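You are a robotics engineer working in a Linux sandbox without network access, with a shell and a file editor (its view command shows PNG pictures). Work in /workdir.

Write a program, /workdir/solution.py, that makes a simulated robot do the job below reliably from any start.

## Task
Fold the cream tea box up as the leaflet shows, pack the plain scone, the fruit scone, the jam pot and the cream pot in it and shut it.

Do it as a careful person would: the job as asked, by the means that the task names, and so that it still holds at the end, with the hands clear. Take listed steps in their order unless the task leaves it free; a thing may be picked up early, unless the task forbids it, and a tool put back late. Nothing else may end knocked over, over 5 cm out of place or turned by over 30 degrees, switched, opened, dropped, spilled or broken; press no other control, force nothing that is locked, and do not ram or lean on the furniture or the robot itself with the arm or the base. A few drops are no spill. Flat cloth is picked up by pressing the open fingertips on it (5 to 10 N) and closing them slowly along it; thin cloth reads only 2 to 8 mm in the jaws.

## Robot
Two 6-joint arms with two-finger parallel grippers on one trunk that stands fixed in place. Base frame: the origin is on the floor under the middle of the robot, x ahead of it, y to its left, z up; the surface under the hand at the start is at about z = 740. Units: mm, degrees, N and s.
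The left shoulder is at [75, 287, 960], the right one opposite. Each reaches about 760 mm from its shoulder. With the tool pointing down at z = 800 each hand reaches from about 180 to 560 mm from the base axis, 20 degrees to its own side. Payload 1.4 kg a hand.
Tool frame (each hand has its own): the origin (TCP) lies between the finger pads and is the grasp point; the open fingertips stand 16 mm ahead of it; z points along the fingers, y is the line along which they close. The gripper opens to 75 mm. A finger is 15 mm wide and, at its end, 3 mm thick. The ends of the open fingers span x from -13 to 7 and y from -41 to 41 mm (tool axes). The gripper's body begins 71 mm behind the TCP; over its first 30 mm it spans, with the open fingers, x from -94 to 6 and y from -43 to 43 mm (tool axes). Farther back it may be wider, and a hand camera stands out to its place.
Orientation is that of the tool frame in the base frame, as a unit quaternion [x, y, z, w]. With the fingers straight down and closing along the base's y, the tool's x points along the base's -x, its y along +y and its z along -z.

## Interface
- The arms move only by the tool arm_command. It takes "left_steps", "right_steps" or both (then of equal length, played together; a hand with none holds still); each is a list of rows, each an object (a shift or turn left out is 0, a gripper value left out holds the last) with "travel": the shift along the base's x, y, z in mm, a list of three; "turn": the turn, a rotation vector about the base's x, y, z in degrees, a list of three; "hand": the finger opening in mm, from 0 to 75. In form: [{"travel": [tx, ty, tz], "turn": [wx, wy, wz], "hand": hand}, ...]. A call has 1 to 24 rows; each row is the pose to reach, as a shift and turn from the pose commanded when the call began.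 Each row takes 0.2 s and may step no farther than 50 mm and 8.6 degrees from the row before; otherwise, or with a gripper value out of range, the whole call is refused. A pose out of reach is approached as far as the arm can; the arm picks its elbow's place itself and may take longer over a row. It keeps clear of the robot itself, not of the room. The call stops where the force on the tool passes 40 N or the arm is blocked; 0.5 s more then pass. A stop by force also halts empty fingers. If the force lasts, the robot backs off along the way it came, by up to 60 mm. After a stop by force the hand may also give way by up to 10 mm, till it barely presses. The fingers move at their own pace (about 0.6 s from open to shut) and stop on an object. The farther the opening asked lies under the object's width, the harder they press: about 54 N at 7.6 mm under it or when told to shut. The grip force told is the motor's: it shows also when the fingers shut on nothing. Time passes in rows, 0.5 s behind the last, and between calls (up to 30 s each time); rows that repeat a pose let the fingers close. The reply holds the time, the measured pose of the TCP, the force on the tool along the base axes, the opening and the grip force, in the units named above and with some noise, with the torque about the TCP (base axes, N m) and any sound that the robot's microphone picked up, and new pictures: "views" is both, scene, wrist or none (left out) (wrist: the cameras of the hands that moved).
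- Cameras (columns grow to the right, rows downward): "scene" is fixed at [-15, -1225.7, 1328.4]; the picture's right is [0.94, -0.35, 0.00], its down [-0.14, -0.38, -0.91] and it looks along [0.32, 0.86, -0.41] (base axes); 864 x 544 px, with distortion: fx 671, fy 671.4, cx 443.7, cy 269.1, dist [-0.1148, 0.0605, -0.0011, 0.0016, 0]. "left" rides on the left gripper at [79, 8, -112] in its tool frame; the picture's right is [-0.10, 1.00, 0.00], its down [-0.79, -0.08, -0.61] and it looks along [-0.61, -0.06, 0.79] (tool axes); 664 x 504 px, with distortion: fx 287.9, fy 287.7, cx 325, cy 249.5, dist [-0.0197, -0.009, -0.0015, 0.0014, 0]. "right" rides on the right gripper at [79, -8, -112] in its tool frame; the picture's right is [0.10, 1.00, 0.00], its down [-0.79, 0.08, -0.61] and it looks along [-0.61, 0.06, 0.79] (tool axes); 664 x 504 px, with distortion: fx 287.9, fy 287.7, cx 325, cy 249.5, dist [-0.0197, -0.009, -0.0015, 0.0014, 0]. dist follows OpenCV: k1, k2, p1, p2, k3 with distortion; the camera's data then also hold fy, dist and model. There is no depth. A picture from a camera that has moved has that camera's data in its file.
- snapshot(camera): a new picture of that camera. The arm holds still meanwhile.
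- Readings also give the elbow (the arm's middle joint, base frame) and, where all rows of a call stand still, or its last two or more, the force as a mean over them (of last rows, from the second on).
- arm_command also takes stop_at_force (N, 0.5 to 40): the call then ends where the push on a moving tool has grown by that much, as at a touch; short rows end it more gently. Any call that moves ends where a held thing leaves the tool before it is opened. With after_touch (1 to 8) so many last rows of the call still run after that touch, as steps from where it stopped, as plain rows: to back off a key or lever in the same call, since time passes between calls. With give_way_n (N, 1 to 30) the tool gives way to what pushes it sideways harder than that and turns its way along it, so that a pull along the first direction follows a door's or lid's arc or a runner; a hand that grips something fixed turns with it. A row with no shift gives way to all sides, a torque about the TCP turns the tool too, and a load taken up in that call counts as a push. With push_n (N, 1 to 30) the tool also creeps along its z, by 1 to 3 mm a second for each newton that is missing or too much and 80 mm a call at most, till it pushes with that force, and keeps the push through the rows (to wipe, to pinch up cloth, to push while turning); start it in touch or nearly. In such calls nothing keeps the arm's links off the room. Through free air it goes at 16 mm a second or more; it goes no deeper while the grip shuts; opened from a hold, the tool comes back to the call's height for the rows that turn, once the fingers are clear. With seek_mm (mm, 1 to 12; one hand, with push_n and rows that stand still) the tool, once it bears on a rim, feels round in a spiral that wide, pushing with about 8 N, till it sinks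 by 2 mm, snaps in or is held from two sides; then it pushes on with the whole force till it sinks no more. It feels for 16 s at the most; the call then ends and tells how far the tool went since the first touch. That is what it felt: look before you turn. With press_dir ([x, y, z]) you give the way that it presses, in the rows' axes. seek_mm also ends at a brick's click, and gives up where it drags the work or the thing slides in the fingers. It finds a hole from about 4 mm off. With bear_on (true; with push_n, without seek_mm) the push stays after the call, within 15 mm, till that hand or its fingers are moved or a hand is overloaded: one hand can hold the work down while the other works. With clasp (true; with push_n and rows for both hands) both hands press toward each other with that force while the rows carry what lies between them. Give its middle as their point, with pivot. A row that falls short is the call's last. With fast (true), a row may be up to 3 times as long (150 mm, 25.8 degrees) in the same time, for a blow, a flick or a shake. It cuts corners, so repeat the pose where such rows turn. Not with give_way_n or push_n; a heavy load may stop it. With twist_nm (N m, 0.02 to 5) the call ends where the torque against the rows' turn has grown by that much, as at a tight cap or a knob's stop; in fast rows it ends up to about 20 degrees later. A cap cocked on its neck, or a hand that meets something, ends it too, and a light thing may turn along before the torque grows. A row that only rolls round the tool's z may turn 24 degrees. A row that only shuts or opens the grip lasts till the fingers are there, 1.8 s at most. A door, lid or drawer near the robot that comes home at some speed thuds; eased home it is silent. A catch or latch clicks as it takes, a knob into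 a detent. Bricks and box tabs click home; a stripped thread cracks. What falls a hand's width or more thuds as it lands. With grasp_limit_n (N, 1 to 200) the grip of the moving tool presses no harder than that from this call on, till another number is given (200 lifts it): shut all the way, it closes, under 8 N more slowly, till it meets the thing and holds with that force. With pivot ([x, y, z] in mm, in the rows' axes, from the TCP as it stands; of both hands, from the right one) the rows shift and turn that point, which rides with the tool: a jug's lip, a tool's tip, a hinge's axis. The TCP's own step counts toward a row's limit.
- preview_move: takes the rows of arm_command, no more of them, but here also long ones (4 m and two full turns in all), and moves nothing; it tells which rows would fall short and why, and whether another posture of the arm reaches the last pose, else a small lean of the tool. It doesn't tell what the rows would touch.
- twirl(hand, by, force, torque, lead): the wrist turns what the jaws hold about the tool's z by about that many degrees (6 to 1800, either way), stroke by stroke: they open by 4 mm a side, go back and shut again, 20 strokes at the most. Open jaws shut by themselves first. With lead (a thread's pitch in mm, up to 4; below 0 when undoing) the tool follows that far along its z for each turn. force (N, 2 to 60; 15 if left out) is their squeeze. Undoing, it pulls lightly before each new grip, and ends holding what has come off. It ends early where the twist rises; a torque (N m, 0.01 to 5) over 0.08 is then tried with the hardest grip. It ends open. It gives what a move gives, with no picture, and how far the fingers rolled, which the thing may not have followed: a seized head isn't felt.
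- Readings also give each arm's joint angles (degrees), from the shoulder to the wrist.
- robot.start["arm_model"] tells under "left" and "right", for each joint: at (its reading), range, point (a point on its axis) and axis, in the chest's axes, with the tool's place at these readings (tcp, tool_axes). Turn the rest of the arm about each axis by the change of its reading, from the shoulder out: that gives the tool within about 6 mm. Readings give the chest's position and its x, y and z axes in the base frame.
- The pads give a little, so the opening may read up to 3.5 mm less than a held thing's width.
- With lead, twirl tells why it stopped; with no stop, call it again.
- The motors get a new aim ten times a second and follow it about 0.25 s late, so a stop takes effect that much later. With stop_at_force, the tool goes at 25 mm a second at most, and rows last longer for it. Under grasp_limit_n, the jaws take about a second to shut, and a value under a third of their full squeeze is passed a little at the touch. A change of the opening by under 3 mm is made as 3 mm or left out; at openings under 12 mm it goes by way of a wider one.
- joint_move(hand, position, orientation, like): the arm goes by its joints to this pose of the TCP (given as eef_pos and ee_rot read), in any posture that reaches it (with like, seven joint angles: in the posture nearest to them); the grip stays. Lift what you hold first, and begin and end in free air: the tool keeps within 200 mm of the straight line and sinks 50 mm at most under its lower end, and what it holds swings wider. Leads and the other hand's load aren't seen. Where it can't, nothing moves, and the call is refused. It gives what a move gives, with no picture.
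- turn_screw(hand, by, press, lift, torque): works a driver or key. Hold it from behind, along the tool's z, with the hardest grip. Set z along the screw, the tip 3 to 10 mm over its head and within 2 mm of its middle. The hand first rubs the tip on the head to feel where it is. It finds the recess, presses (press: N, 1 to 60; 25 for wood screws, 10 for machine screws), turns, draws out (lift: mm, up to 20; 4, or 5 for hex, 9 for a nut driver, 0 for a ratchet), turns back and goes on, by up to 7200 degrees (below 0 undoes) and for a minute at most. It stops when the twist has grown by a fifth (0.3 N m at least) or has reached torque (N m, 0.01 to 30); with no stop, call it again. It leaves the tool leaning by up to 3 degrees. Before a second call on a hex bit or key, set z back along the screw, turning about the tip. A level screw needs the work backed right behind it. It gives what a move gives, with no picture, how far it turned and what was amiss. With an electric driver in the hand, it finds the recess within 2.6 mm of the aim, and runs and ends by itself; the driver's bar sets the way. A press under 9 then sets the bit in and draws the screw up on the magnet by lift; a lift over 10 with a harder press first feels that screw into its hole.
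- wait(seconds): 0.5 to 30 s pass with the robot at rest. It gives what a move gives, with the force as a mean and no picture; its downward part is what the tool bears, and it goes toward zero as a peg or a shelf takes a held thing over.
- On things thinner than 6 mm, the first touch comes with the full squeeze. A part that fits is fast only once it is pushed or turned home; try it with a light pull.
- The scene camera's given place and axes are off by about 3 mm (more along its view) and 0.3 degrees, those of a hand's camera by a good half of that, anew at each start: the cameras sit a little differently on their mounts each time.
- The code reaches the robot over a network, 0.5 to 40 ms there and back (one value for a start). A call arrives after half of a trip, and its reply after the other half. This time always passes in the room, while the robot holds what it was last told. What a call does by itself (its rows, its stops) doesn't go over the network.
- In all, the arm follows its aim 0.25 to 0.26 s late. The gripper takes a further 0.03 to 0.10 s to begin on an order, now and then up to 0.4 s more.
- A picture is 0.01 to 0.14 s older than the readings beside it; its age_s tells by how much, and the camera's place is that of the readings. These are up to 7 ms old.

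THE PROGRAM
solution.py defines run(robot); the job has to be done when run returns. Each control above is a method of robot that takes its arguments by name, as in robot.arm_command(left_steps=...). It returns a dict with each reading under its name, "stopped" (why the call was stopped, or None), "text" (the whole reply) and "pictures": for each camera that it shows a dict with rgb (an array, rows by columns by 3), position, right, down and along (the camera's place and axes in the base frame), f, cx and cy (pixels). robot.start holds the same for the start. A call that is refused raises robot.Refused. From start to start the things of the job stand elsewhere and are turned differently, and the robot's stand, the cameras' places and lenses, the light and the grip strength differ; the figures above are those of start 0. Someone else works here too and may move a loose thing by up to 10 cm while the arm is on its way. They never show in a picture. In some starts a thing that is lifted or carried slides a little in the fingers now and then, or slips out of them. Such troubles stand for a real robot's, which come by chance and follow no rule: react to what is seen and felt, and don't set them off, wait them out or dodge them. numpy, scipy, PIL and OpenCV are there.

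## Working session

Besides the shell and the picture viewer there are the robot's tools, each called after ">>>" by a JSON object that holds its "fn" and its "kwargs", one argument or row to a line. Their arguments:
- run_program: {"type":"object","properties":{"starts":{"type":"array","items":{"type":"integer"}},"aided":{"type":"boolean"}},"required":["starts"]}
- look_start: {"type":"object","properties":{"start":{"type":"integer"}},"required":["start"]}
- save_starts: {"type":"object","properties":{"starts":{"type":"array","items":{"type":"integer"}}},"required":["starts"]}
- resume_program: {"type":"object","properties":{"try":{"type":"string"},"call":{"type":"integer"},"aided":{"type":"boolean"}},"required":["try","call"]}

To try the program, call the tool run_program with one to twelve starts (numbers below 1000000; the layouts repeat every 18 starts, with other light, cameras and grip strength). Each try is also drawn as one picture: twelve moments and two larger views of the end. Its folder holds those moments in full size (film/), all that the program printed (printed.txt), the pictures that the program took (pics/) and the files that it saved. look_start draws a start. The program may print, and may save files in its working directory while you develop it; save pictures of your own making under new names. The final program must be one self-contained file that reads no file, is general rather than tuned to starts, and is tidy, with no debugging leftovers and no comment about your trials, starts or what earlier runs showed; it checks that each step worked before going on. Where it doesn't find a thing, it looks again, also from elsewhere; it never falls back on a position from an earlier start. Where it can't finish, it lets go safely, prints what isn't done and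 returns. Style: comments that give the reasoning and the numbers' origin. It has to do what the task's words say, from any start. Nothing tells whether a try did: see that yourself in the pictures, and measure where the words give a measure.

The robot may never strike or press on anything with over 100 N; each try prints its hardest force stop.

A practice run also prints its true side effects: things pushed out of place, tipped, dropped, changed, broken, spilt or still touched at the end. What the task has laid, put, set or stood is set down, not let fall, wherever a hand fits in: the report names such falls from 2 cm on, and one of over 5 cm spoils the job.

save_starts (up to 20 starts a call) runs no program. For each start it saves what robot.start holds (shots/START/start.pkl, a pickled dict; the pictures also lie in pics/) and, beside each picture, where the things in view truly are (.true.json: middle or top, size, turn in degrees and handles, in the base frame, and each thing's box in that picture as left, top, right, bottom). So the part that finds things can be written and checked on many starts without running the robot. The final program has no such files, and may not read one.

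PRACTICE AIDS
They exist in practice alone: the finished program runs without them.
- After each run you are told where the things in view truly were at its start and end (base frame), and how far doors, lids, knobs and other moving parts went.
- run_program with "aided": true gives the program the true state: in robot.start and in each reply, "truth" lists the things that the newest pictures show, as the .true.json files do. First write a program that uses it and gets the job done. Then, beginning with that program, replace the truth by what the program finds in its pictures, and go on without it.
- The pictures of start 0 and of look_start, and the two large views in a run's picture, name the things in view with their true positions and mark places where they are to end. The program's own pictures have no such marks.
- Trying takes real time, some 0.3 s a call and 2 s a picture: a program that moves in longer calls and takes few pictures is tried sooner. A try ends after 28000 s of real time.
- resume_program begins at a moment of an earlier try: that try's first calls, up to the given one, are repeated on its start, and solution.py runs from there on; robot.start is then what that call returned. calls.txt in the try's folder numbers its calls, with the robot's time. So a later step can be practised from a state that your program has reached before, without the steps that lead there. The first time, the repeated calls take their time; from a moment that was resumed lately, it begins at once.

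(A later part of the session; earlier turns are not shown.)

View /tmp/sheet0.png

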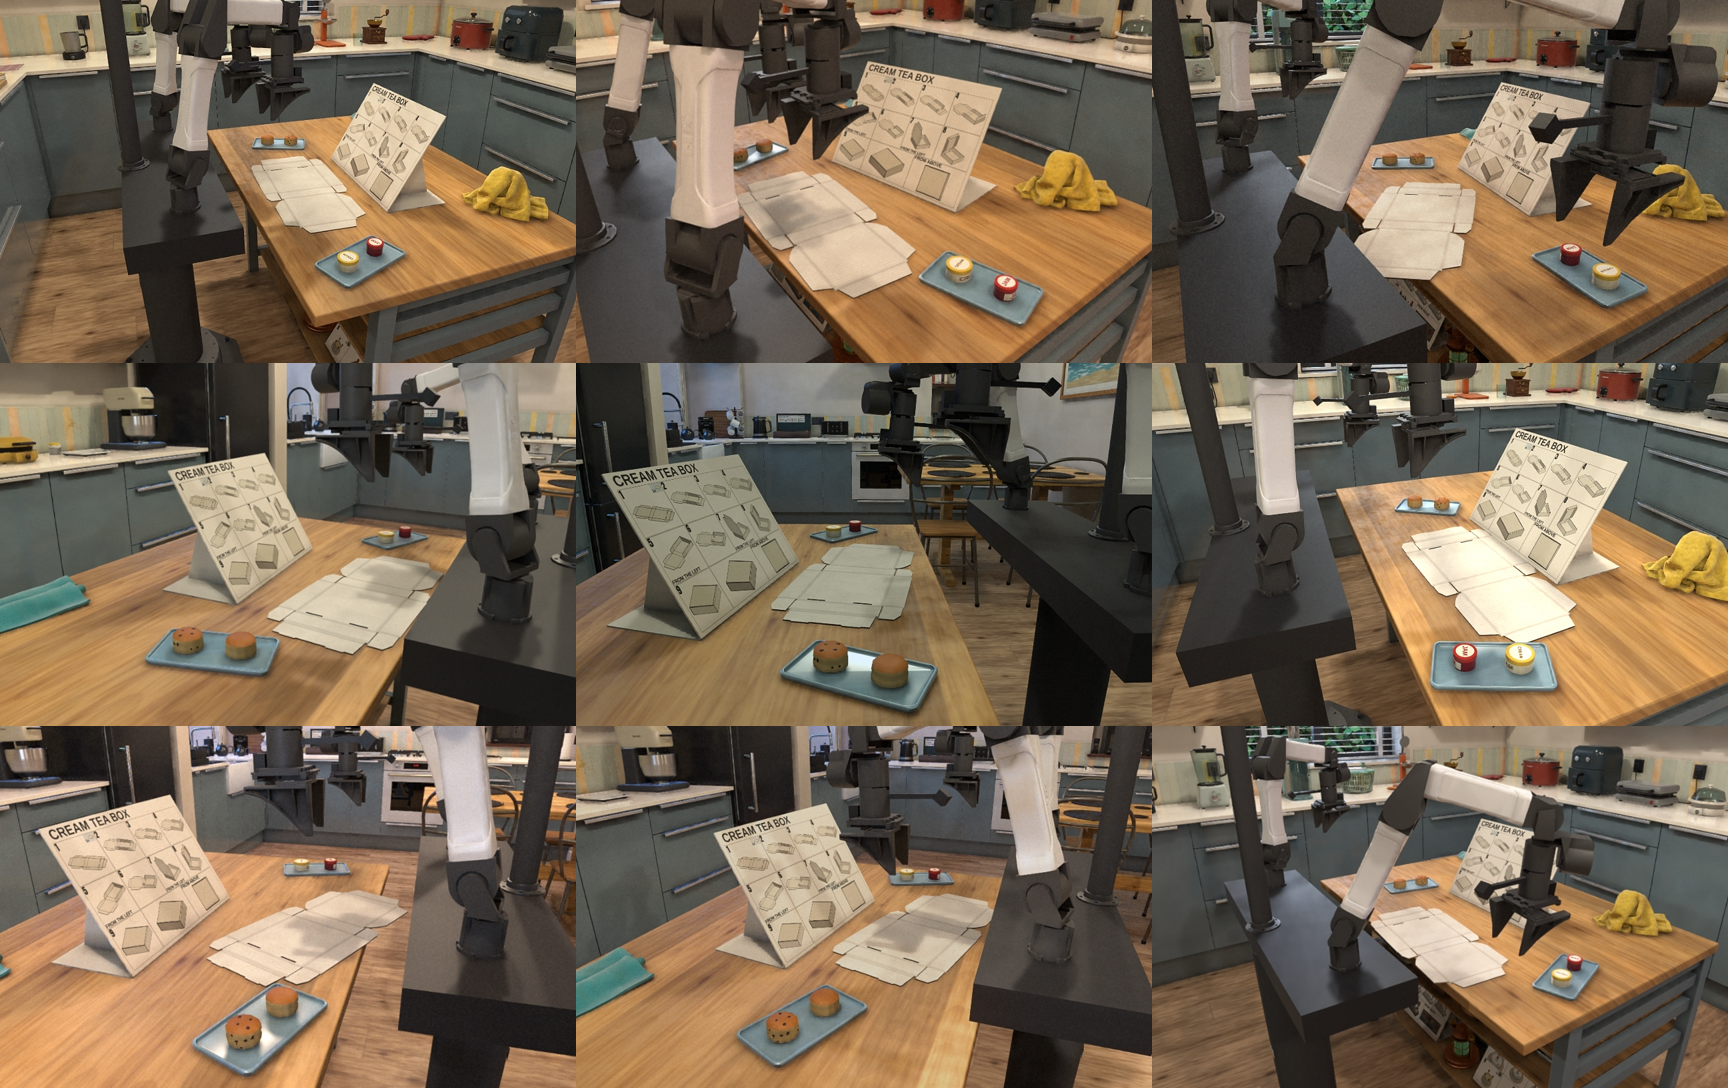

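View /tmp/sheet1.png

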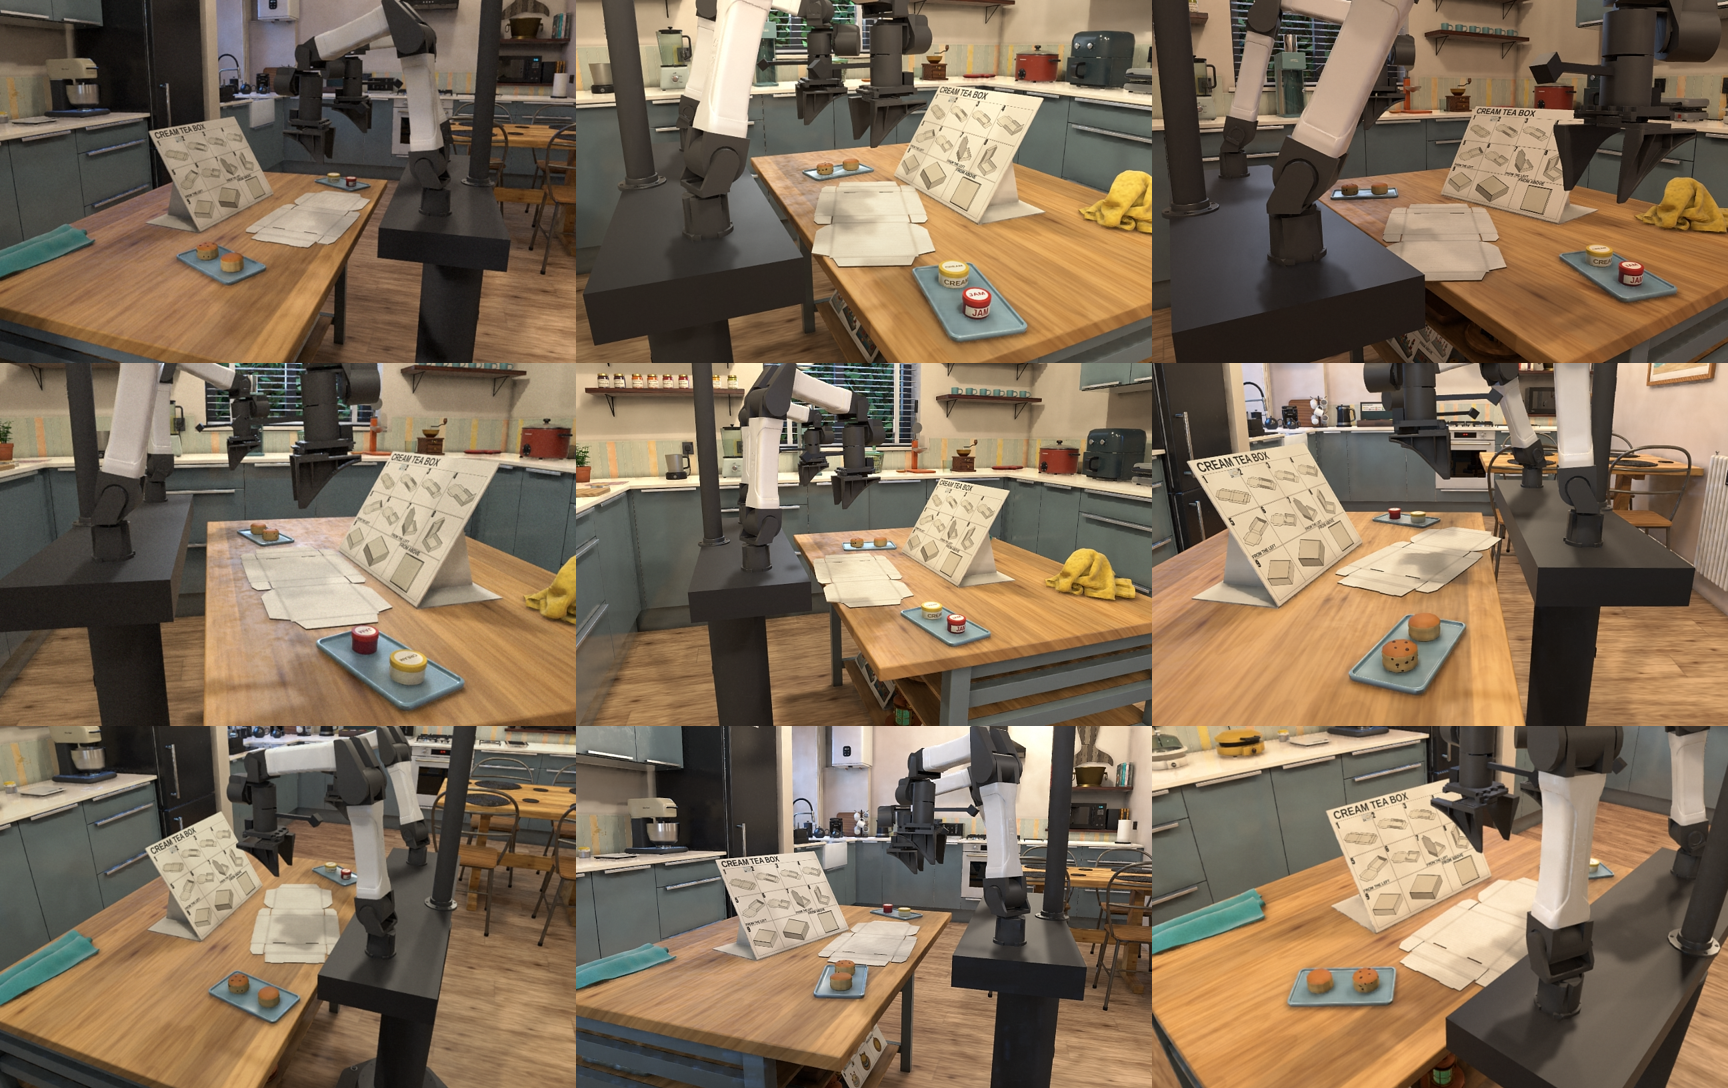

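```bash
cd /workdir; python3 -c "
from PIL import Image
im=Image.open('shots/4/pics/000_scene.png').crop((20,120,360,430)).resize((1360,1240),Image.LANCZOS); im.save('/tmp/a.png')
import json
for s in (4,0):
  for c in ('scene','left','right'):
    d=json.load(open(f'shots/{s}/pics/000_{c}.true.json'))
    print(s,c,len(d['things']))
    if c=='scene':
      for t in d['things']: print('  ',{k:v for k,v in t.items() if k!='box'})
names=set()
for s in range(18):
  for c in ('scene','left','right'):
    d=json.load(open(f'shots/{s}/pics/000_{c}.true.json'))
    for t in d['things']: names.add(t['name'])
print(names)
"
```

```text
4 scene 16
   {'name': 'cream tea box', 'centre': [501.0, -10.0, 741.0], 'size': [168.0, 178.0, 3.0], 'yaw': 169.0, 'tilt': 0, 'foot_top_z': [740.0, 743.0]}
   {'name': 'plain scone', 'centre': [432.0, 343.0, 760.0], 'size': [50.0, 49.0, 30.0], 'yaw': 156.0, 'tilt': 0, 'foot_top_z': [745.0, 775.0]}
   {'name': 'cream tea box inside', 'top': [501.0, -12.0, 743.0], 'size': [141.0, 141.0], 'yaw': 169.0}
   {'name': 'fruit scone', 'centre': [514.0, 307.0, 760.0], 'size': [50.0, 49.0, 30.0], 'yaw': -164.0, 'tilt': 0, 'foot_top_z': [745.0, 775.0]}
   {'name': 'jam pot', 'centre': [502.0, -493.0, 760.0], 'size': [40.0, 40.0, 30.0], 'yaw': -45.0, 'tilt': 0, 'foot_top_z': [745.0, 775.0]}
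   {'name': 'cream pot', 'centre': [565.0, -429.0, 759.0], 'size': [48.0, 48.0, 28.0], 'yaw': -45.0, 'tilt': 0, 'foot_top_z': [745.0, 773.0]}
   {'name': 'cream tea box right lid wing', 'centre': [366.0, -208.0, 741.0], 'handles': [[354.0, -215.0, 741.0]], 'moves': 'turns', 'axis': [0.19, 0.98, 0.0], 'pivot': [383.0, -208.0, 741.0], 'now': 0.0, 'shut_open': [90.0, 0.0]}
   {'name': 'cream tea box right back ear', 'centre': [377.0, -99.0, 741.0], 'handles': [[378.0, -117.0, 741.0]], 'moves': 'turns', 'axis': [-0.98, 0.19, 0.0], 'pivot': [381.0, -75.0, 741.0], 'now': 0.0, 'shut_open': [90.0, 0.0]}
   {'name': 'cream tea box lid', 'centre': [461.0, -223.0, 741.0], 'moves': 'turns', 'axis': [-0.98, 0.19, 0.0], 'pivot': [477.0, -140.0, 741.0], 'now': 0.0, 'shut_open': [90.0, 0.0]}
   {'name': 'cream tea box back wall', 'centre': [481.0, -119.0, 741.0], 'moves': 'turns', 'axis': [-0.98, 0.19, 0.0], 'pivot': [485.0, -98.0, 741.0], 'now': -0.0, 'shut_open': [90.0, 0.0]}
   {'name': 'cream tea box lid flap', 'centre': [442.0, -322.0, 741.0], 'handles': [[440.0, -332.0, 741.0]], 'moves': 'turns', 'axis': [-0.98, 0.19, 0.0], 'pivot': [445.0, -305.0, 741.0], 'now': 0.0, 'shut_open': [90.0, 0.0]}
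   {'name': 'cream tea box right side', 'centre': [398.0, 9.0, 741.0], 'moves': 'turns', 'axis': [0.19, 0.98, 0.0], 'pivot': [419.0, 5.0, 741.0], 'now': 0.0, 'shut_open': [90.0, 0.0]}
   {'name': 'cream tea box left lid wing', 'centre': [555.0, -244.0, 741.0], 'handles': [[563.0, -255.0, 741.0]], 'moves': 'turns', 'axis': [-0.19, -0.98, 0.0], 'pivot': [539.0, -238.0, 741.0], 'now': 0.0, 'shut_open': [90.0, 0.0]}
   {'name': 'cream tea box left back ear', 'centre': [584.0, -138.0, 741.0], 'handles': [[572.0, -154.0, 741.0]], 'moves': 'turns', 'axis': [-0.98, 0.19, 0.0], 'pivot': [590.0, -114.0, 741.0], 'now': 0.0, 'shut_open': [90.0, 0.0]}
   {'name': 'cream tea box right front ear', 'centre': [419.0, 120.0, 741.0], 'handles': [[427.0, 140.0, 741.0]], 'moves': 'turns', 'axis': [0.98, -0.19, 0.0], 'pivot': [413.0, 94.0, 741.0], 'now': -0.0, 'shut_open': [90.0, 0.0]}
   {'name': 'cream tea box left side', 'centre': [605.0, -30.0, 741.0], 'moves': 'turns', 'axis': [-0.19, -0.98, 0.0], 'pivot': [584.0, -26.0, 741.0], 'now': 0.0, 'shut_open': [90.0, 0.0]}
4 left 16
4 right 16
0 scene 16
   {'name': 'cream tea box', 'centre': [443.0, 8.0, 741.0], 'size': [168.0, 178.0, 3.0], 'yaw': 176.0, 'tilt': 0, 'foot_top_z': [740.0, 743.0]}
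   {'name': 'plain scone', 'centre': [447.0, 347.0, 760.0], 'size': [50.0, 49.0, 30.0], 'yaw': 157.0, 'tilt': 0, 'foot_top_z': [745.0, 775.0]}
   {'name': 'cream tea box inside', 'top': [442.0, 6.0, 743.0], 'size': [141.0, 141.0], 'yaw': 176.0}
   {'name': 'fruit scone', 'centre': [530.0, 312.0, 760.0], 'size': [50.0, 49.0, 30.0], 'yaw': -163.0, 'tilt': 0, 'foot_top_z': [745.0, 775.0]}
   {'name': 'jam pot', 'centre': [465.0, -460.0, 760.0], 'size': [40.0, 40.0, 30.0], 'yaw': 110.0, 'tilt': 0, 'foot_top_z': [745.0, 775.0]}
   {'name': 'cream pot', 'centre': [380.0, -490.0, 759.0], 'size': [48.0, 48.0, 28.0], 'yaw': 110.0, 'tilt': 0, 'foot_top_z': [745.0, 773.0]}
   {'name': 'cream tea box right back ear', 'centre': [330.0, -95.0, 741.0], 'handles': [[333.0, -114.0, 741.0]], 'moves': 'turns', 'axis': [-1.0, 0.06, 0.0], 'pivot': [331.0, -71.0, 741.0], 'now': 0.0, 'shut_open': [90.0, 0.0]}
   {'name': 'cream tea box right lid wing', 'centre': [333.0, -205.0, 741.0], 'handles': [[322.0, -214.0, 741.0]], 'moves': 'turns', 'axis': [0.06, 1.0, 0.0], 'pivot': [350.0, -203.0, 741.0], 'now': 0.0, 'shut_open': [90.0, 0.0]}
   {'name': 'cream tea box right front ear', 'centre': [344.0, 127.0, 741.0], 'handles': [[350.0, 148.0, 741.0]], 'moves': 'turns', 'axis': [1.0, -0.06, 0.0], 'pivot': [342.0, 100.0, 741.0], 'now': -0.0, 'shut_open': [90.0, 0.0]}
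   {'name': 'cream tea box right side', 'centre': [337.0, 15.0, 741.0], 'moves': 'turns', 'axis': [0.06, 1.0, 0.0], 'pivot': [359.0, 13.0, 741.0], 'now': 0.0, 'shut_open': [90.0, 0.0]}
   {'name': 'cream tea box lid', 'centre': [429.0, -208.0, 741.0], 'moves': 'turns', 'axis': [-1.0, 0.06, 0.0], 'pivot': [434.0, -124.0, 741.0], 'now': 0.0, 'shut_open': [90.0, 0.0]}
   {'name': 'cream tea box back wall', 'centre': [436.0, -103.0, 741.0], 'moves': 'turns', 'axis': [-1.0, 0.06, 0.0], 'pivot': [437.0, -81.0, 741.0], 'now': -0.0, 'shut_open': [90.0, 0.0]}
   {'name': 'cream tea box front wall', 'centre': [450.0, 118.0, 741.0], 'moves': 'turns', 'axis': [1.0, -0.06, 0.0], 'pivot': [448.0, 97.0, 741.0], 'now': -0.0, 'shut_open': [90.0, 0.0]}
   {'name': 'cream tea box wall top', 'centre': [451.0, 143.0, 741.0], 'moves': 'turns', 'axis': [1.0, -0.06, 0.0], 'pivot': [451.0, 140.0, 741.0], 'now': 0.0, 'shut_open': [90.0, 0.0]}
   {'name': 'cream tea box lid flap', 'centre': [423.0, -309.0, 741.0], 'handles': [[422.0, -319.0, 741.0]], 'moves': 'turns', 'axis': [-1.0, 0.06, 0.0], 'pivot': [424.0, -292.0, 741.0], 'now': 0.0, 'shut_open': [90.0, 0.0]}
   {'name': 'cream tea box inner wall', 'centre': [453.0, 168.0, 741.0], 'handles': [[453.0, 181.0, 741.0]], 'moves': 'turns', 'axis': [1.0, -0.06, 0.0], 'pivot': [451.0, 147.0, 741.0], 'now': 0.0, 'shut_open': [90.0, 0.0]}
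0 left 16
0 right 16
{'cream tea box inner wall', 'cream tea box front wall', 'fruit scone', 'cream tea box left back ear', 'cream tea box right front ear', 'cream pot', 'cream tea box wall top', 'preserves tray', 'cream tea box inside', 'jam pot', 'cream tea box back wall', 'cream tea box left side', 'cream tea box lid', 'cream tea box lid flap', 'plain scone', 'cream tea box right back ear', 'cream tea box left front ear', 'cream tea box right side', 'cream tea box right lid wing', 'cream tea box left lid wing', 'cream tea box', 'scone tray'}
```

View /tmp/a.png

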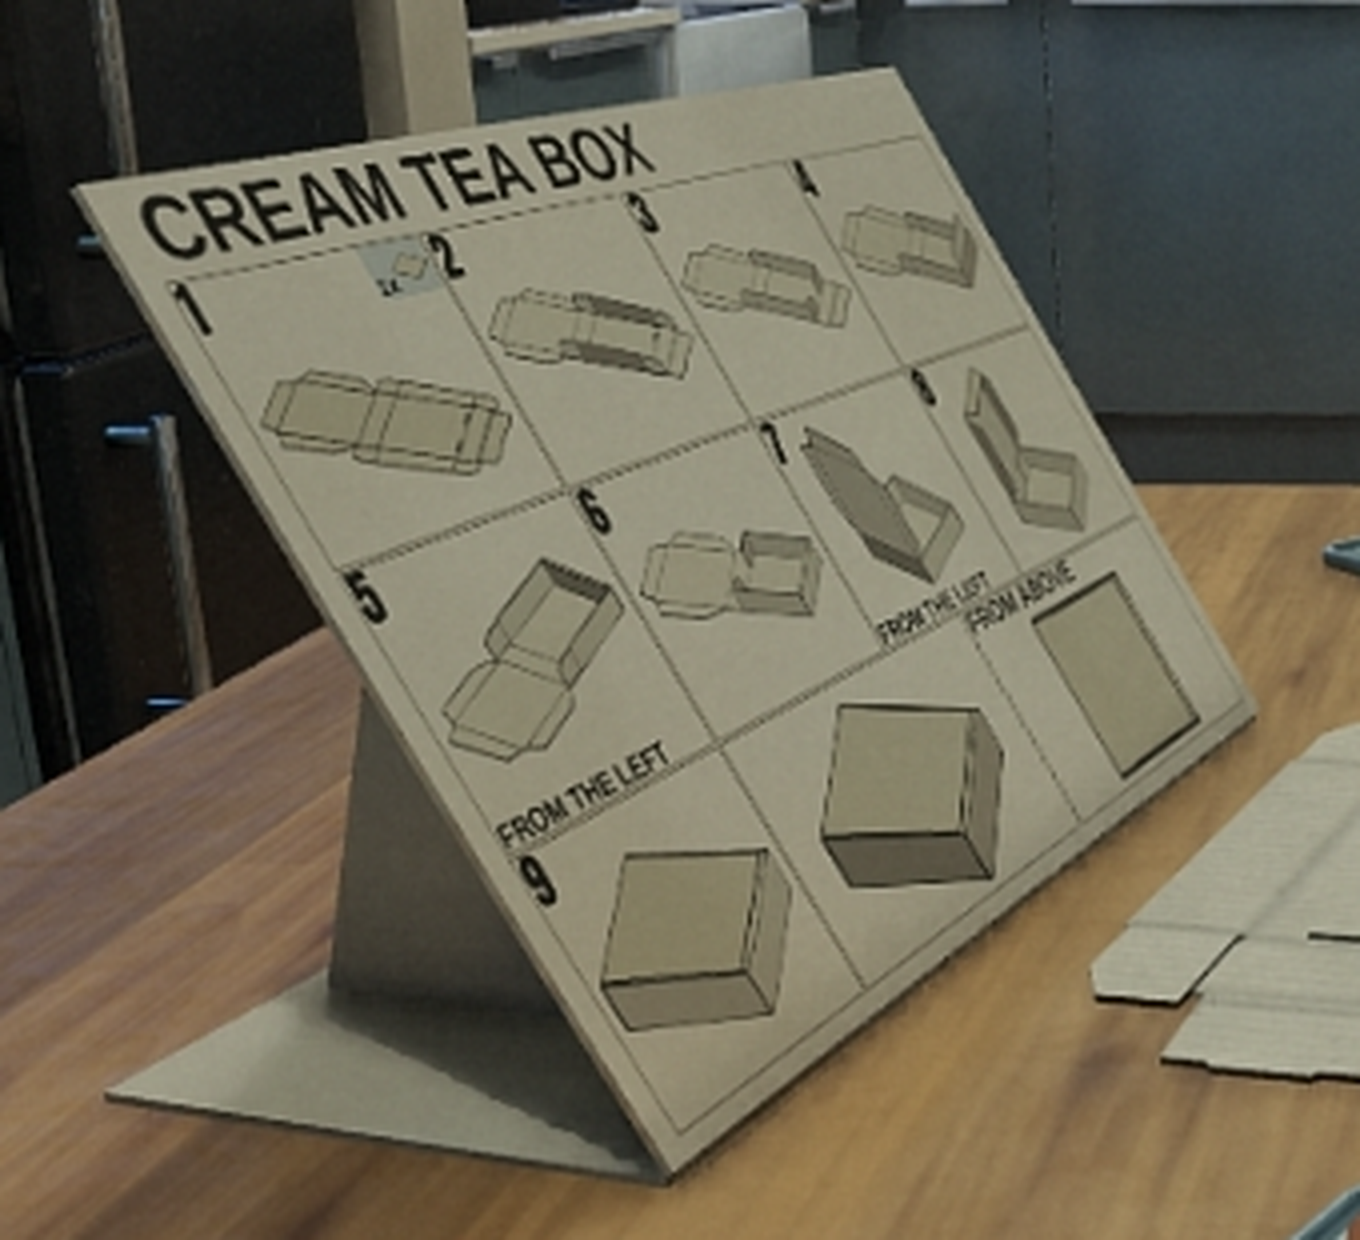

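```bash
cd /workdir; pip list 2>/dev/null | head -60; which gcc g++ cc ffmpeg; cat > /tmp/geo.py <<'E'
import json, numpy as np, collections
acc=collections.defaultdict(list)
for s in range(18):
    T={}
    for c in ('scene','left','right'):
        for t in json.load(open(f'/workdir/shots/{s}/pics/000_{c}.true.json'))['things']: T[t['name']]=t
    b=T['cream tea box']; c=np.array(b['centre'])
    # refine yaw from far parts
    yaw=np.radians(b['yaw']-180)
    if 'cream tea box lid flap' in T:
        d=np.array(T['cream tea box lid flap']['pivot'])-c
        yaw=np.arctan2(d[0],-d[1])
    R=np.array([[np.cos(yaw),-np.sin(yaw),0],[np.sin(yaw),np.cos(yaw),0],[0,0,1]])
    print(s,round(np.degrees(yaw),1),c,len(T))
    for n,t in T.items():
        if 'pivot' in t:
            acc[n,'pivot'].append(R.T@(np.array(t['pivot'])-c))
            acc[n,'centre'].append(R.T@(np.array(t['centre'])-c))
            acc[n,'axis'].append(R.T@(np.array(t['axis'])))
            if 'handles' in t: acc[n,'handle'].append(R.T@(np.array(t['handles'][0])-c))
for k in sorted(acc): print(k,len(acc[k]),np.round(np.mean(acc[k],0),2),np.round(np.std(acc[k],0),2))
E
python3 /tmp/geo.py
```

```text
0 -3.6 [443.   8. 741.] 16
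1 -4.0 [393.  63. 741.] 16
2 -37.6 [457. 111. 741.] 12
3 -2.0 [344. 128. 741.] 16
4 -10.7 [501. -10. 741.] 16
5 3.6 [ 485. -126.  741.] 16
6 -24.0 [392. 103. 741.] 16
7 -13.0 [340. 103. 741.] 16
8 -3.6 [409. -40. 741.] 15
9 -5.0 [409. 116. 741.] 16
10 -21.5 [447.  31. 741.] 16
11 -30.4 [479.  52. 741.] 16
12 1.9 [419. -43. 741.] 16
13 -6.3 [374.  17. 741.] 16
14 -25.0 [387.  86. 741.] 16
15 19.6 [349.  76. 741.] 16
16 5.4 [460.  31. 741.] 16
17 5.5 [371. 101. 741.] 16
('cream tea box back wall', 'axis') 15 [-1.  0.  0.] [0. 0. 0.]
('cream tea box back wall', 'centre') 15 [-8.0000e-02 -1.1102e+02  0.0000e+00] [0.61 0.38 0.  ]
('cream tea box back wall', 'pivot') 15 [ -0.2  -89.19   0.  ] [0.45 0.32 0.  ]
('cream tea box front wall', 'axis') 12 [ 1. -0.  0.] [0. 0. 0.]
('cream tea box front wall', 'centre') 12 [1.0000e-01 1.1063e+02 0.0000e+00] [0.57 0.37 0.  ]
('cream tea box front wall', 'pivot') 12 [-0.13 88.89  0.  ] [0.64 0.42 0.  ]
('cream tea box inner wall', 'axis') 10 [ 1. -0.  0.] [0. 0. 0.]
('cream tea box inner wall', 'centre') 10 [  0.41 159.88   0.  ] [0.84 0.47 0.  ]
('cream tea box inner wall', 'handle') 10 [  0.32 172.92   0.  ] [0.97 0.34 0.  ]
('cream tea box inner wall', 'pivot') 10 [6.0000e-02 1.3864e+02 0.0000e+00] [0.89 0.4  0.  ]
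('cream tea box left back ear', 'axis') 6 [-1.  0.  0.] [0. 0. 0.]
('cream tea box left back ear', 'centre') 6 [ 105.52 -110.12    0.  ] [0.22 0.34 0.  ]
('cream tea box left back ear', 'handle') 6 [  96.62 -128.16    0.  ] [0.18 0.27 0.  ]
('cream tea box left back ear', 'pivot') 6 [106.27 -85.6    0.  ] [0.38 0.29 0.  ]
('cream tea box left front ear', 'axis') 6 [ 1. -0.  0.] [0.   0.01 0.  ]
('cream tea box left front ear', 'centre') 6 [105.9  112.56   0.  ] [0.55 0.55 0.  ]
('cream tea box left front ear', 'handle') 6 [ 96.77 133.45   0.  ] [0.65 0.5  0.  ]
('cream tea box left front ear', 'pivot') 6 [106.45  85.43   0.  ] [0.82 0.44 0.  ]
('cream tea box left lid wing', 'axis') 8 [-0. -1.  0.] [0. 0. 0.]
('cream tea box left lid wing', 'centre') 8 [  96.3  -219.19    0.  ] [0.44 0.38 0.  ]
('cream tea box left lid wing', 'handle') 8 [ 106.51 -228.74    0.  ] [0.21 0.5  0.  ]
('cream tea box left lid wing', 'pivot') 8 [  79.53 -216.47    0.  ] [0.39 0.51 0.  ]
('cream tea box left side', 'axis') 5 [-0. -1.  0.] [0. 0. 0.]
('cream tea box left side', 'centre') 5 [105.9   -0.35   0.  ] [0.17 0.59 0.  ]
('cream tea box left side', 'pivot') 5 [84.24 -0.34  0.  ] [0.44 0.42 0.  ]
('cream tea box lid', 'axis') 12 [-1.  0.  0.] [0. 0. 0.]
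('cream tea box lid', 'centre') 12 [-6.0000e-02 -2.1641e+02  0.0000e+00] [0.47 0.33 0.  ]
('cream tea box lid', 'pivot') 12 [-6.0000e-02 -1.3219e+02  0.0000e+00] [0.49 0.27 0.  ]
('cream tea box lid flap', 'axis') 13 [-1.  0.  0.] [0. 0. 0.]
('cream tea box lid flap', 'centre') 13 [ 7.0000e-02 -3.1734e+02  0.0000e+00] [0.38 0.31 0.  ]
('cream tea box lid flap', 'handle') 13 [-4.0000e-02 -3.2721e+02  0.0000e+00] [0.42 0.55 0.  ]
('cream tea box lid flap', 'pivot') 13 [   0.   -300.22    0.  ] [0.   0.35 0.  ]
('cream tea box right back ear', 'axis') 16 [-1.  0.  0.] [0. 0. 0.]
('cream tea box right back ear', 'centre') 16 [-105.51 -110.07    0.  ] [0.54 0.6  0.  ]
('cream tea box right back ear', 'handle') 16 [-101.3  -128.17    0.  ] [0.51 0.63 0.  ]
('cream tea box right back ear', 'pivot') 16 [-106.3   -85.68    0.  ] [0.44 0.69 0.  ]
('cream tea box right front ear', 'axis') 16 [ 1. -0.  0.] [0. 0. 0.]
('cream tea box right front ear', 'centre') 16 [-105.4   112.71    0.  ] [0.58 0.6  0.  ]
('cream tea box right front ear', 'handle') 16 [-101.28  133.81    0.  ] [0.72 0.59 0.  ]
('cream tea box right front ear', 'pivot') 16 [-106.07   85.71    0.  ] [0.51 0.58 0.  ]
('cream tea box right lid wing', 'axis') 12 [0. 1. 0.] [0. 0. 0.]
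('cream tea box right lid wing', 'centre') 12 [ -96.17 -219.42    0.  ] [0.42 0.36 0.  ]
('cream tea box right lid wing', 'handle') 12 [-106.59 -228.75    0.  ] [0.33 0.45 0.  ]
('cream tea box right lid wing', 'pivot') 12 [ -79.5  -216.32    0.  ] [0.42 0.32 0.  ]
('cream tea box right side', 'axis') 17 [0. 1. 0.] [0. 0. 0.]
('cream tea box right side', 'centre') 17 [-1.0552e+02  5.0000e-02  0.0000e+00] [0.48 0.71 0.  ]
('cream tea box right side', 'pivot') 17 [-83.95  -0.     0.  ] [0.37 0.68 0.  ]
('cream tea box wall top', 'axis') 9 [1. 0. 0.] [0. 0. 0.]
('cream tea box wall top', 'centre') 9 [  0.28 135.5    0.  ] [0.75 0.39 0.  ]
('cream tea box wall top', 'pivot') 9 [  0.2  132.05   0.  ] [0.58 0.37 0.  ]which: no gcc in (/usr/local/sbin:/usr/local/bin:/usr/sbin:/usr/bin:/sbin:/bin)
which: no g++ in (/usr/local/sbin:/usr/local/bin:/usr/sbin:/usr/bin:/sbin:/bin)
which: no cc in (/usr/local/sbin:/usr/local/bin:/usr/sbin:/usr/bin:/sbin:/bin)
which: no ffmpeg in (/usr/local/sbin:/usr/local/bin:/usr/sbin:/usr/bin:/sbin:/bin)
```

```bash
cd /workdir; cat > dev.py <<'E'
import numpy as np, pickle, math
from scipy.spatial.transform import Rotation as Rot
DOWN=np.diag([-1.,1,-1])
def rz(a): return Rot.from_euler('z',a,degrees=True).as_matrix()
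def ry(a): return Rot.from_euler('y',a,degrees=True).as_matrix()
def rx(a): return Rot.from_euler('x',a,degrees=True).as_matrix()
class Dev:
    def __init__(s,robot):
        s.r=robot; s.last=robot.start; s.log=[]
        s.p={h:np.array(robot.start[h+'_eef_pos'],float) for h in('left','right')}
        s.R={h:Rot.from_quat(robot.start[h+'_ee_rot']).as_matrix() for h in('left','right')}
    def go(s,goals,step=30,turn=7,hold=0,hand={},**kw):
        n=1
        for h,(p,R) in goals.items():
            n=max(n,np.linalg.norm(np.array(p)-s.p[h])/step,np.degrees(Rot.from_matrix(R@s.R[h].T).magnitude())/turn)
        n=math.ceil(n)
        p0={h:s.p[h].copy() for h in goals}; R0={h:s.R[h].copy() for h in goals}
        fr=[(i+1)/n for i in range(n)]+[1]*hold
        while fr:
            ch,fr=fr[:24],fr[24:]
            args={}
            for h,(p,R) in goals.items():
                rows=[]
                for f in ch:
                    pp=p0[h]+f*(np.array(p)-p0[h]); RR=Rot.from_rotvec(f*Rot.from_matrix(R@R0[h].T).as_rotvec()).as_matrix()@R0[h]
                    row={'travel':(pp-s.p[h]).tolist(),'turn':np.degrees(Rot.from_matrix(RR@s.R[h].T).as_rotvec()).tolist()}
                    if h in hand: row['hand']=hand[h]
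                    rows.append(row)
                args[h+'_steps']=rows; s.p[h]=pp; s.R[h]=RR
            k=dict(kw)
            if fr: k.pop('views',None)
            s.last=s.r.arm_command(**args,**k)
            s.log.append(dict(reply=s.last,cp={h:s.p[h].copy() for h in s.p},cR={h:s.R[h].copy() for h in s.p}))
            if s.last['stopped']: print('STOPPED',s.last['stopped']); break
        return s.last
    def save(s): pickle.dump(s.log,open('log.pkl','wb'))
E
cat > solution.py <<'E'
import os,sys
def run(robot):
    print(os.getcwd(), os.listdir('.'), __file__ if '__file__' in globals() else None)
    sys.path.insert(0,'/workdir')
    from dev import Dev,DOWN,rx,ry,rz
    d=Dev(robot)
    print([k for k in robot.start])
    r=d.go({'right':([330,-330,1000],DOWN),'left':([400,20,960],ry(-50)@DOWN)},views='both'); print(r['text'])
    r=d.go({'left':([480,20,930],ry(-60)@DOWN)},views='wrist'); print(r['text'])
    r=d.go({'left':([500,120,900],ry(-60)@DOWN)},views='wrist')
    r=d.go({'left':([500,-80,900],ry(-60)@DOWN)},views='wrist')
    r=d.go({'left':([450,80,900],ry(-0)@DOWN)},views='wrist'); print(r['text'])
    r=d.go({'left':([440,100,820],ry(-0)@DOWN)},views='wrist')
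    r=d.go({'left':([440,100,820],ry(20)@DOWN)},views='wrist')
    r=d.go({'left':([330,300,1000],DOWN),'right':([440,-200,880],DOWN)},views='both')
    r=d.go({'right':([440,-200,820],ry(15)@DOWN)},views='both'); print(r['text']); print(r.get('truth'))
    d.save()
E
```

```text
(no output)
```

>>> {"fn": "run_program", "kwargs": {
  "starts": [0],
  "aided": true
}}

```text
start 0: the program ran to its end; ended at 16 s after 9 calls; force stops 0; side effects: none; picture: runs/002_start0/film.png
truly, at the start (base frame, mm): cream tea box middle [443.0, 8.0, 741.0], turned 176.0 degrees; plain scone middle [447.0, 347.0, 760.0], turned 157.0 degrees; cream tea box inside top [442.0, 6.0, 743.0], turned 176.0 degrees; fruit scone middle [530.0, 312.0, 760.0], turned -163.0 degrees; jam pot middle [465.0, -460.0, 760.0], turned 110.0 degrees; cream pot middle [380.0, -490.0, 759.0], turned 110.0 degrees; cream tea box right back ear middle [330.0, -95.0, 741.0], turned to 0.0 degrees (shut 90.0, open 0.0); cream tea box right lid wing middle [333.0, -205.0, 741.0], turned to 0.0 degrees (shut 90.0, open 0.0); cream tea box right front ear middle [344.0, 127.0, 741.0], turned to -0.0 degrees (shut 90.0, open 0.0); cream tea box right side middle [337.0, 15.0, 741.0], turned to 0.0 degrees (shut 90.0, open 0.0); cream tea box lid middle [429.0, -208.0, 741.0], turned to 0.0 degrees (shut 90.0, open 0.0); cream tea box back wall middle [436.0, -103.0, 741.0], turned to -0.0 degrees (shut 90.0, open 0.0); cream tea box front wall middle [450.0, 118.0, 741.0], turned to -0.0 degrees (shut 90.0, open 0.0); cream tea box wall top middle [451.0, 143.0, 741.0], turned to 0.0 degrees (shut 90.0, open 0.0); cream tea box lid flap middle [423.0, -309.0, 741.0],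 turned to 0.0 degrees (shut 90.0, open 0.0); cream tea box inner wall middle [453.0, 168.0, 741.0], turned to 0.0 degrees (shut 90.0, open 0.0)
truly, at the end (base frame, mm): cream tea box middle [443.0, 8.0, 741.0], turned 176.0 degrees; plain scone middle [447.0, 347.0, 760.0], turned 157.0 degrees; cream tea box inside top [442.0, 6.0, 743.0], turned 176.0 degrees; fruit scone middle [530.0, 312.0, 760.0], turned -163.0 degrees; jam pot middle [465.0, -460.0, 760.0], turned 110.0 degrees; cream pot middle [380.0, -490.0, 759.0], turned 110.0 degrees; cream tea box lid middle [429.0, -208.0, 741.0], turned to 0.0 degrees (shut 90.0, open 0.0); cream tea box left lid wing middle [525.0, -217.0, 741.0], turned to 0.0 degrees (shut 90.0, open 0.0); cream tea box back wall middle [436.0, -103.0, 741.0], turned to -0.0 degrees (shut 90.0, open 0.0); cream tea box right lid wing middle [333.0, -205.0, 741.0], turned to 0.0 degrees (shut 90.0, open 0.0); cream tea box lid flap middle [423.0, -309.0, 741.0], turned to 0.0 degrees (shut 90.0, open 0.0); cream tea box left back ear middle [541.0, -109.0, 741.0], turned to 0.0 degrees (shut 90.0, open 0.0); cream tea box right back ear middle [330.0, -95.0, 741.0], turned to 0.0 degrees (shut 90.0, open 0.0); cream tea box left side middle [548.0, 1.0, 741.0], turned to 0.0 degrees (shut 90.0, open 0.0); cream tea box right side middle [337.0, 15.0, 741.0], turned to 0.0 degrees (shut 90.0, open 0.0); box leaflet middle [702.0, -88.0, 873.0], turned -92.0 degrees
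truly, parts that move: cream tea box right back ear turns from 90 (shut) to 0 (open) degrees: 0 at the start, 0 to 0 on the way, 0 at the end; cream tea box right lid wing turns from 90 (shut) to 0 (open) degrees: 0 at the start, 0 to 0 on the way, 0 at the end; cream tea box right front ear turns from 90 (shut) to 0 (open) degrees: -0 at the start, -0 to -0 on the way, -0 at the end; cream tea box right side turns from 90 (shut) to 0 (open) degrees: 0 at the start, 0 to 0 on the way, 0 at the end; cream tea box lid turns from 90 (shut) to 0 (open) degrees: 0 at the start, 0 to 0 on the way, 0 at the end; cream tea box back wall turns from 90 (shut) to 0 (open) degrees: -0 at the start, -0 to -0 on the way, -0 at the end; cream tea box front wall turns from 90 (shut) to 0 (open) degrees: -0 at the start, -0 to -0 on the way, -0 at the end; cream tea box wall top turns from 90 (shut) to 0 (open) degrees: 0 at the start, 0 to 0 on the way, 0 at the end
 'top': [442.0, 6.0, 743.0], 'size': [141.0, 141.0], 'yaw': 176.0}, {'name': 'fruit scone', 'centre': [530.0, 312.0, 760.0], 'size': [50.0, 49.0, 30.0], 'yaw': -163.0, 'tilt': 0, 'foot_top_z': [745.0, 775.0]}, {'name': 'jam pot', 'centre': [465.0, -460.0, 760.0], 'size': [40.0, 40.0, 30.0], 'yaw': 110.0, 'tilt': 0, 'foot_top_z': [745.0, 775.0]}, {'name': 'cream pot', 'centre': [380.0, -490.0, 759.0], 'size': [48.0, 48.0, 28.0], 'yaw': 110.0, 'tilt': 0, 'foot_top_z': [745.0, 773.0]}, {'name': 'cream tea box lid', 'centre': [429.0, -208.0, 741.0], 'moves': 'turns', 'axis': [-1.0, 0.06, 0.0], 'pivot': [434.0, -124.0, 741.0], 'now': 0.0, 'shut_open': [90.0, 0.0]}, {'name': 'cream tea box left lid wing', 'centre': [525.0, -217.0, 741.0], 'handles': [[534.0, -227.0, 741.0]], 'moves': 'turns', 'axis': [-0.06, -1.0, 0.0], 'pivot':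 [508.0, -213.0, 741.0], 'now': 0.0, 'shut_open': [90.0, 0.0]}, {'name': 'cream tea box back wall', 'centre': [436.0, -103.0, 741.0], 'moves': 'turns', 'axis': [-1.0, 0.06, 0.0], 'pivot': [437.0, -81.0, 741.0], 'now': -0.0, 'shut_open': [90.0, 0.0]}, {'name': 'cream tea box right lid wing', 'centre': [333.0, -205.0, 741.0], 'handles': [[322.0, -214.0, 741.0]], 'moves': 'turns', 'axis': [0.06, 1.0, 0.0], 'pivot': [350.0, -203.0, 741.0], 'now': 0.0, 'shut_open': [90.0, 0.0]}, {'name': 'cream tea box lid flap', 'centre': [423.0, -309.0, 741.0], 'handles': [[422.0, -319.0, 741.0]], 'moves': 'turns', 'axis': [-1.0, 0.06, 0.0], 'pivot': [424.0, -292.0, 741.0], 'now': 0.0, 'shut_open': [90.0, 0.0]}, {'name': 'cream tea box left back ear', 'centre': [541.0, -109.0, 741.0], 'handles': [[531.0, -126.0, 741.0]], 'moves': 'turns', 'axis': [-1.0, 0.06, 0.0], 'pivot': [543.0, -84.0, 741.0], 'now': 0.0, 'shut_open': [90.0, 0.0]}, {'name': 'cream tea box right back ear', 'centre': [330.0, -95.0, 741.0], 'handles': [[333.0, -114.0, 741.0]], 'moves': 'turns', 'axis': [-1.0, 0.06, 0.0], 'pivot': [331.0, -71.0, 741.0], 'now': 0.0, 'shut_open': [90.0, 0.0]}, {'name': 'cream tea box left side', 'centre': [548.0, 1.0, 741.0], 'moves': 'turns', 'axis': [-0.06, -1.0, 0.0], 'pivot': [526.0, 3.0, 741.0], 'now': 0.0, 'shut_open': [90.0, 0.0]}, {'name': 'cream tea box right side', 'centre': [337.0, 15.0, 741.0], 'moves': 'turns', 'axis': [0.06, 1.0, 0.0], 'pivot': [359.0, 13.0, 741.0], 'now': 0.0, 'shut_open': [90.0, 0.0]}, {'name': 'box leaflet', 'centre': [702.0, -88.0, 873.0], 'size': [420.0, 193.0, 265.0], 'yaw': -92.0, 'tilt': 0, 'foot_top_z': [740.0, 1005.0]}]
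```

```bash
cd /workdir; ls -R runs/002_start0 | head -60; cut -c1-400 runs/002_start0/printed.txt | head -90; cat runs/002_start0/calls.txt | cut -c1-300
```

```text
runs/002_start0:
calls.txt
film
film.png
log.pkl
pics
printed.txt
solution.py

runs/002_start0/film:
00_0s.png
01_0s.png
02_2s.png
03_2s.png
04_9s.png
05_9s.png
06_14s.png
07_14s.png
08_16s.png
09_16s.png
10_16s.png
11_16s.png

runs/002_start0/pics:
000_left.json
000_left.png
000_right.json
000_right.png
000_scene.json
000_scene.png
001_left.json
001_left.png
001_right.json
001_right.png
001_scene.json
001_scene.png
002_left.json
002_left.png
003_left.json
003_left.png
004_left.json
004_left.png
005_left.json
005_left.png
007_left.json
007_left.png
008_left.json
008_left.png
009_left.json
009_left.png
009_right.json
009_right.png
009_scene.json
009_scene.png
010_right.json
010_right.png
010_scene.json
010_scene.png
/workdir/runs/002_start0 ['.link', 'solution.py', 'printed.txt', 'pics'] solution.py
['stopped', 'text', 'clock', 'left_eef_pos', 'left_ee_rot', 'left_contact_force', 'left_torque', 'left_width', 'left_grip_force', 'left_joint angles', 'left_elbow', 'right_eef_pos', 'right_ee_rot', 'right_contact_force', 'right_torque', 'right_width', 'right_grip_force', 'right_joint angles', 'right_elbow', 'chest position', 'chest axes', 'truth', 'pictures', 'arm_model']
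clock: 2.5
left_eef_pos: [400.0, 19.6, 960.8]
left_ee_rot: [-0.001, 0.906, -0.002, 0.423]
left_contact_force: [-0.5, -0.8, 0.4]
left_torque: [-0.01, 0.08, 0.01]
left_width: 75.1
left_grip_force: 0.0
left_joint angles: [49.3, 12.7, 0.0, 104.3, 25.0, 125.3, 37.0]
left_elbow: [111.0, 241.2, 1218.0]
right_eef_pos: [330.2, -330.9, 997.8]
right_ee_rot: [0.001, 1.0, 0.0, -0.001]
right_contact_force: [0.0, 0.3, 0.0]
right_torque: [-0.01, 0.04, -0.02]
right_width: 75.1
right_grip_force: 0.0
right_joint angles: [-5.6, 9.7, 0.0, 90.1, 80.3, 90.0, -5.5]
right_elbow: [123.9, -306.0, 1219.8]
left joints allow a turn about the tool's z of: [160.0, -80.0]
right joints allow a turn about the tool's z of: [130.0, -120.0]
chest position: [0.1, 0.1, 960.1]
chest axes: [[1.0, 0.0, 0.0], [0.0, 1.0, 0.0], [0.0, 0.0, 1.0]]
clock: 3.7
left_eef_pos: [479.3, 20.5, 931.5]
left_ee_rot: [-0.003, 0.866, -0.002, 0.499]
left_contact_force: [-0.2, 0.3, 1.2]
left_torque: [0.05, 0.0, 0.05]
left_width: 75.1
left_grip_force: 0.1
left_joint angles: [43.1, 22.4, 0.0, 106.1, -0.1, 126.2, 25.5]
left_elbow: [148.0, 217.9, 1203.9]
right_eef_pos: [330.0, -330.6, 997.8]
right_ee_rot: [0.001, 1.0, 0.0, -0.001]
right_contact_force: [0.0, -0.4, 1.2]
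right_torque: [-0.02, 0.01, -0.03]
right_width: 75.1
right_grip_force: 0.1
right_joint angles: [-5.5, 9.6, 0.0, 90.1, 80.4, 90.0, -5.4]
right_elbow: [123.9, -306.0, 1219.8]
left joints allow a turn about the tool's z of: [140.0, -90.0]
chest position: [0.1, 0.1, 960.1]
chest axes: [[1.0, 0.0, 0.0], [0.0, 1.0, 0.0], [0.0, 0.0, 1.0]]
clock: 9.5
left_eef_pos: [449.8, 81.2, 899.7]
left_ee_rot: [-0.004, 1.0, -0.001, 0.0]
left_contact_force: [-6.6, 3.7, -1.3]
left_torque: [0.0, 0.0, 0.02]
left_width: 75.1
left_grip_force: 0.1
left_joint angles: [26.7, 54.3, 0.0, 43.5, 82.1, 89.9, 27.1]
left_elbow: [269.0, 194.9, 1113.9]
right_eef_pos: [330.0, -330.5, 997.8]
right_ee_rot: [0.001, 1.0, 0.0, -0.001]
right_contact_force: [1.0, 0.6, -0.6]
right_torque: [0.01, 0.02, 0.01]
right_width: 75.1
right_grip_force: 0.0
right_joint angles: [-5.5, 9.6, 0.0, 90.1, 80.4, 90.0, -5.4]
right_elbow: [123.9, -306.0, 1219.8]
left joints allow a turn about the tool's z of: [150.0, -90.0]
chest position: [0.1, 0.1, 960.1]
chest axes: [[1.0, 0.0, 0.0], [0.0, 1.0, 0.0], [0.0, 0.0, 1.0]]
clock: 15.7
left_eef_pos: [328.9, 299.7, 998.9]
left_ee_rot: [-0.002, 0.999, 0.002, 0.05]
left_contact_force: [0.2, 0.1, -0.2]
left_torque: [0.03, 0.0, -0.01]
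left_width: 75.1
left_grip_force: 0.0
left_joint angles: [0.1, 3.6, 0.0, 95.8, 74.8, 90.2, 0.3]
left_elbow: [96.9, 299.7, 1223.0]
right_eef_pos: [439.8, -200.0, 820.0]
right_ee_rot: [0.0, 0.991, -0.003, -0.131]
right_contact_force: [-7.1, -0.9, -0.1]
right_torque: [-0.03, -0.03, 0.01]
right_width: 75.1
right_grip_force: 0.1
right_joint angles: [12.2, 59.8, 0.0, 55.8, 79.1, 87.2, 12.0]
right_elbow: [303.0, -247.0, 1093.1]
right joints allow a turn about the tool's z of: [110.0, -130.0]
chest position: [0.1, 0.1, 960.1]
chest axes: [[1.0, 0.0, 0.0], [0.0, 1.0, 0.0], [0.0, 0.0, 1.0]]
[{'name': 'cream tea box', 'centre': [443.0, 8.0, 741.0], 'size': [168.0, 178.0, 3.0], 'yaw': 176.0, 'tilt': 0, 'foot_top_z': [740.0, 743.0]}, {'name': 'plain scone', 'centre': [447.0, 347.0, 760.0], 'size': [50.0, 49.0, 30.0], 'yaw': 157.0, 'tilt': 0, 'foot_top_z': [745.0, 775.0]}, {'name': 'cream tea box inside', 'top': [442.0, 6.0, 743.0], 'size': [141.0, 141.0], 'yaw': 176.0}, {'name': 'fruit 
1 2.5 s arm_command
2 3.7 s arm_command
3 5.0 s arm_command
4 7.0 s arm_command
5 9.5 s arm_command
6 10.6 s arm_command
7 11.8 s arm_command
8 14.4 s arm_command
9 15.7 s arm_command
```

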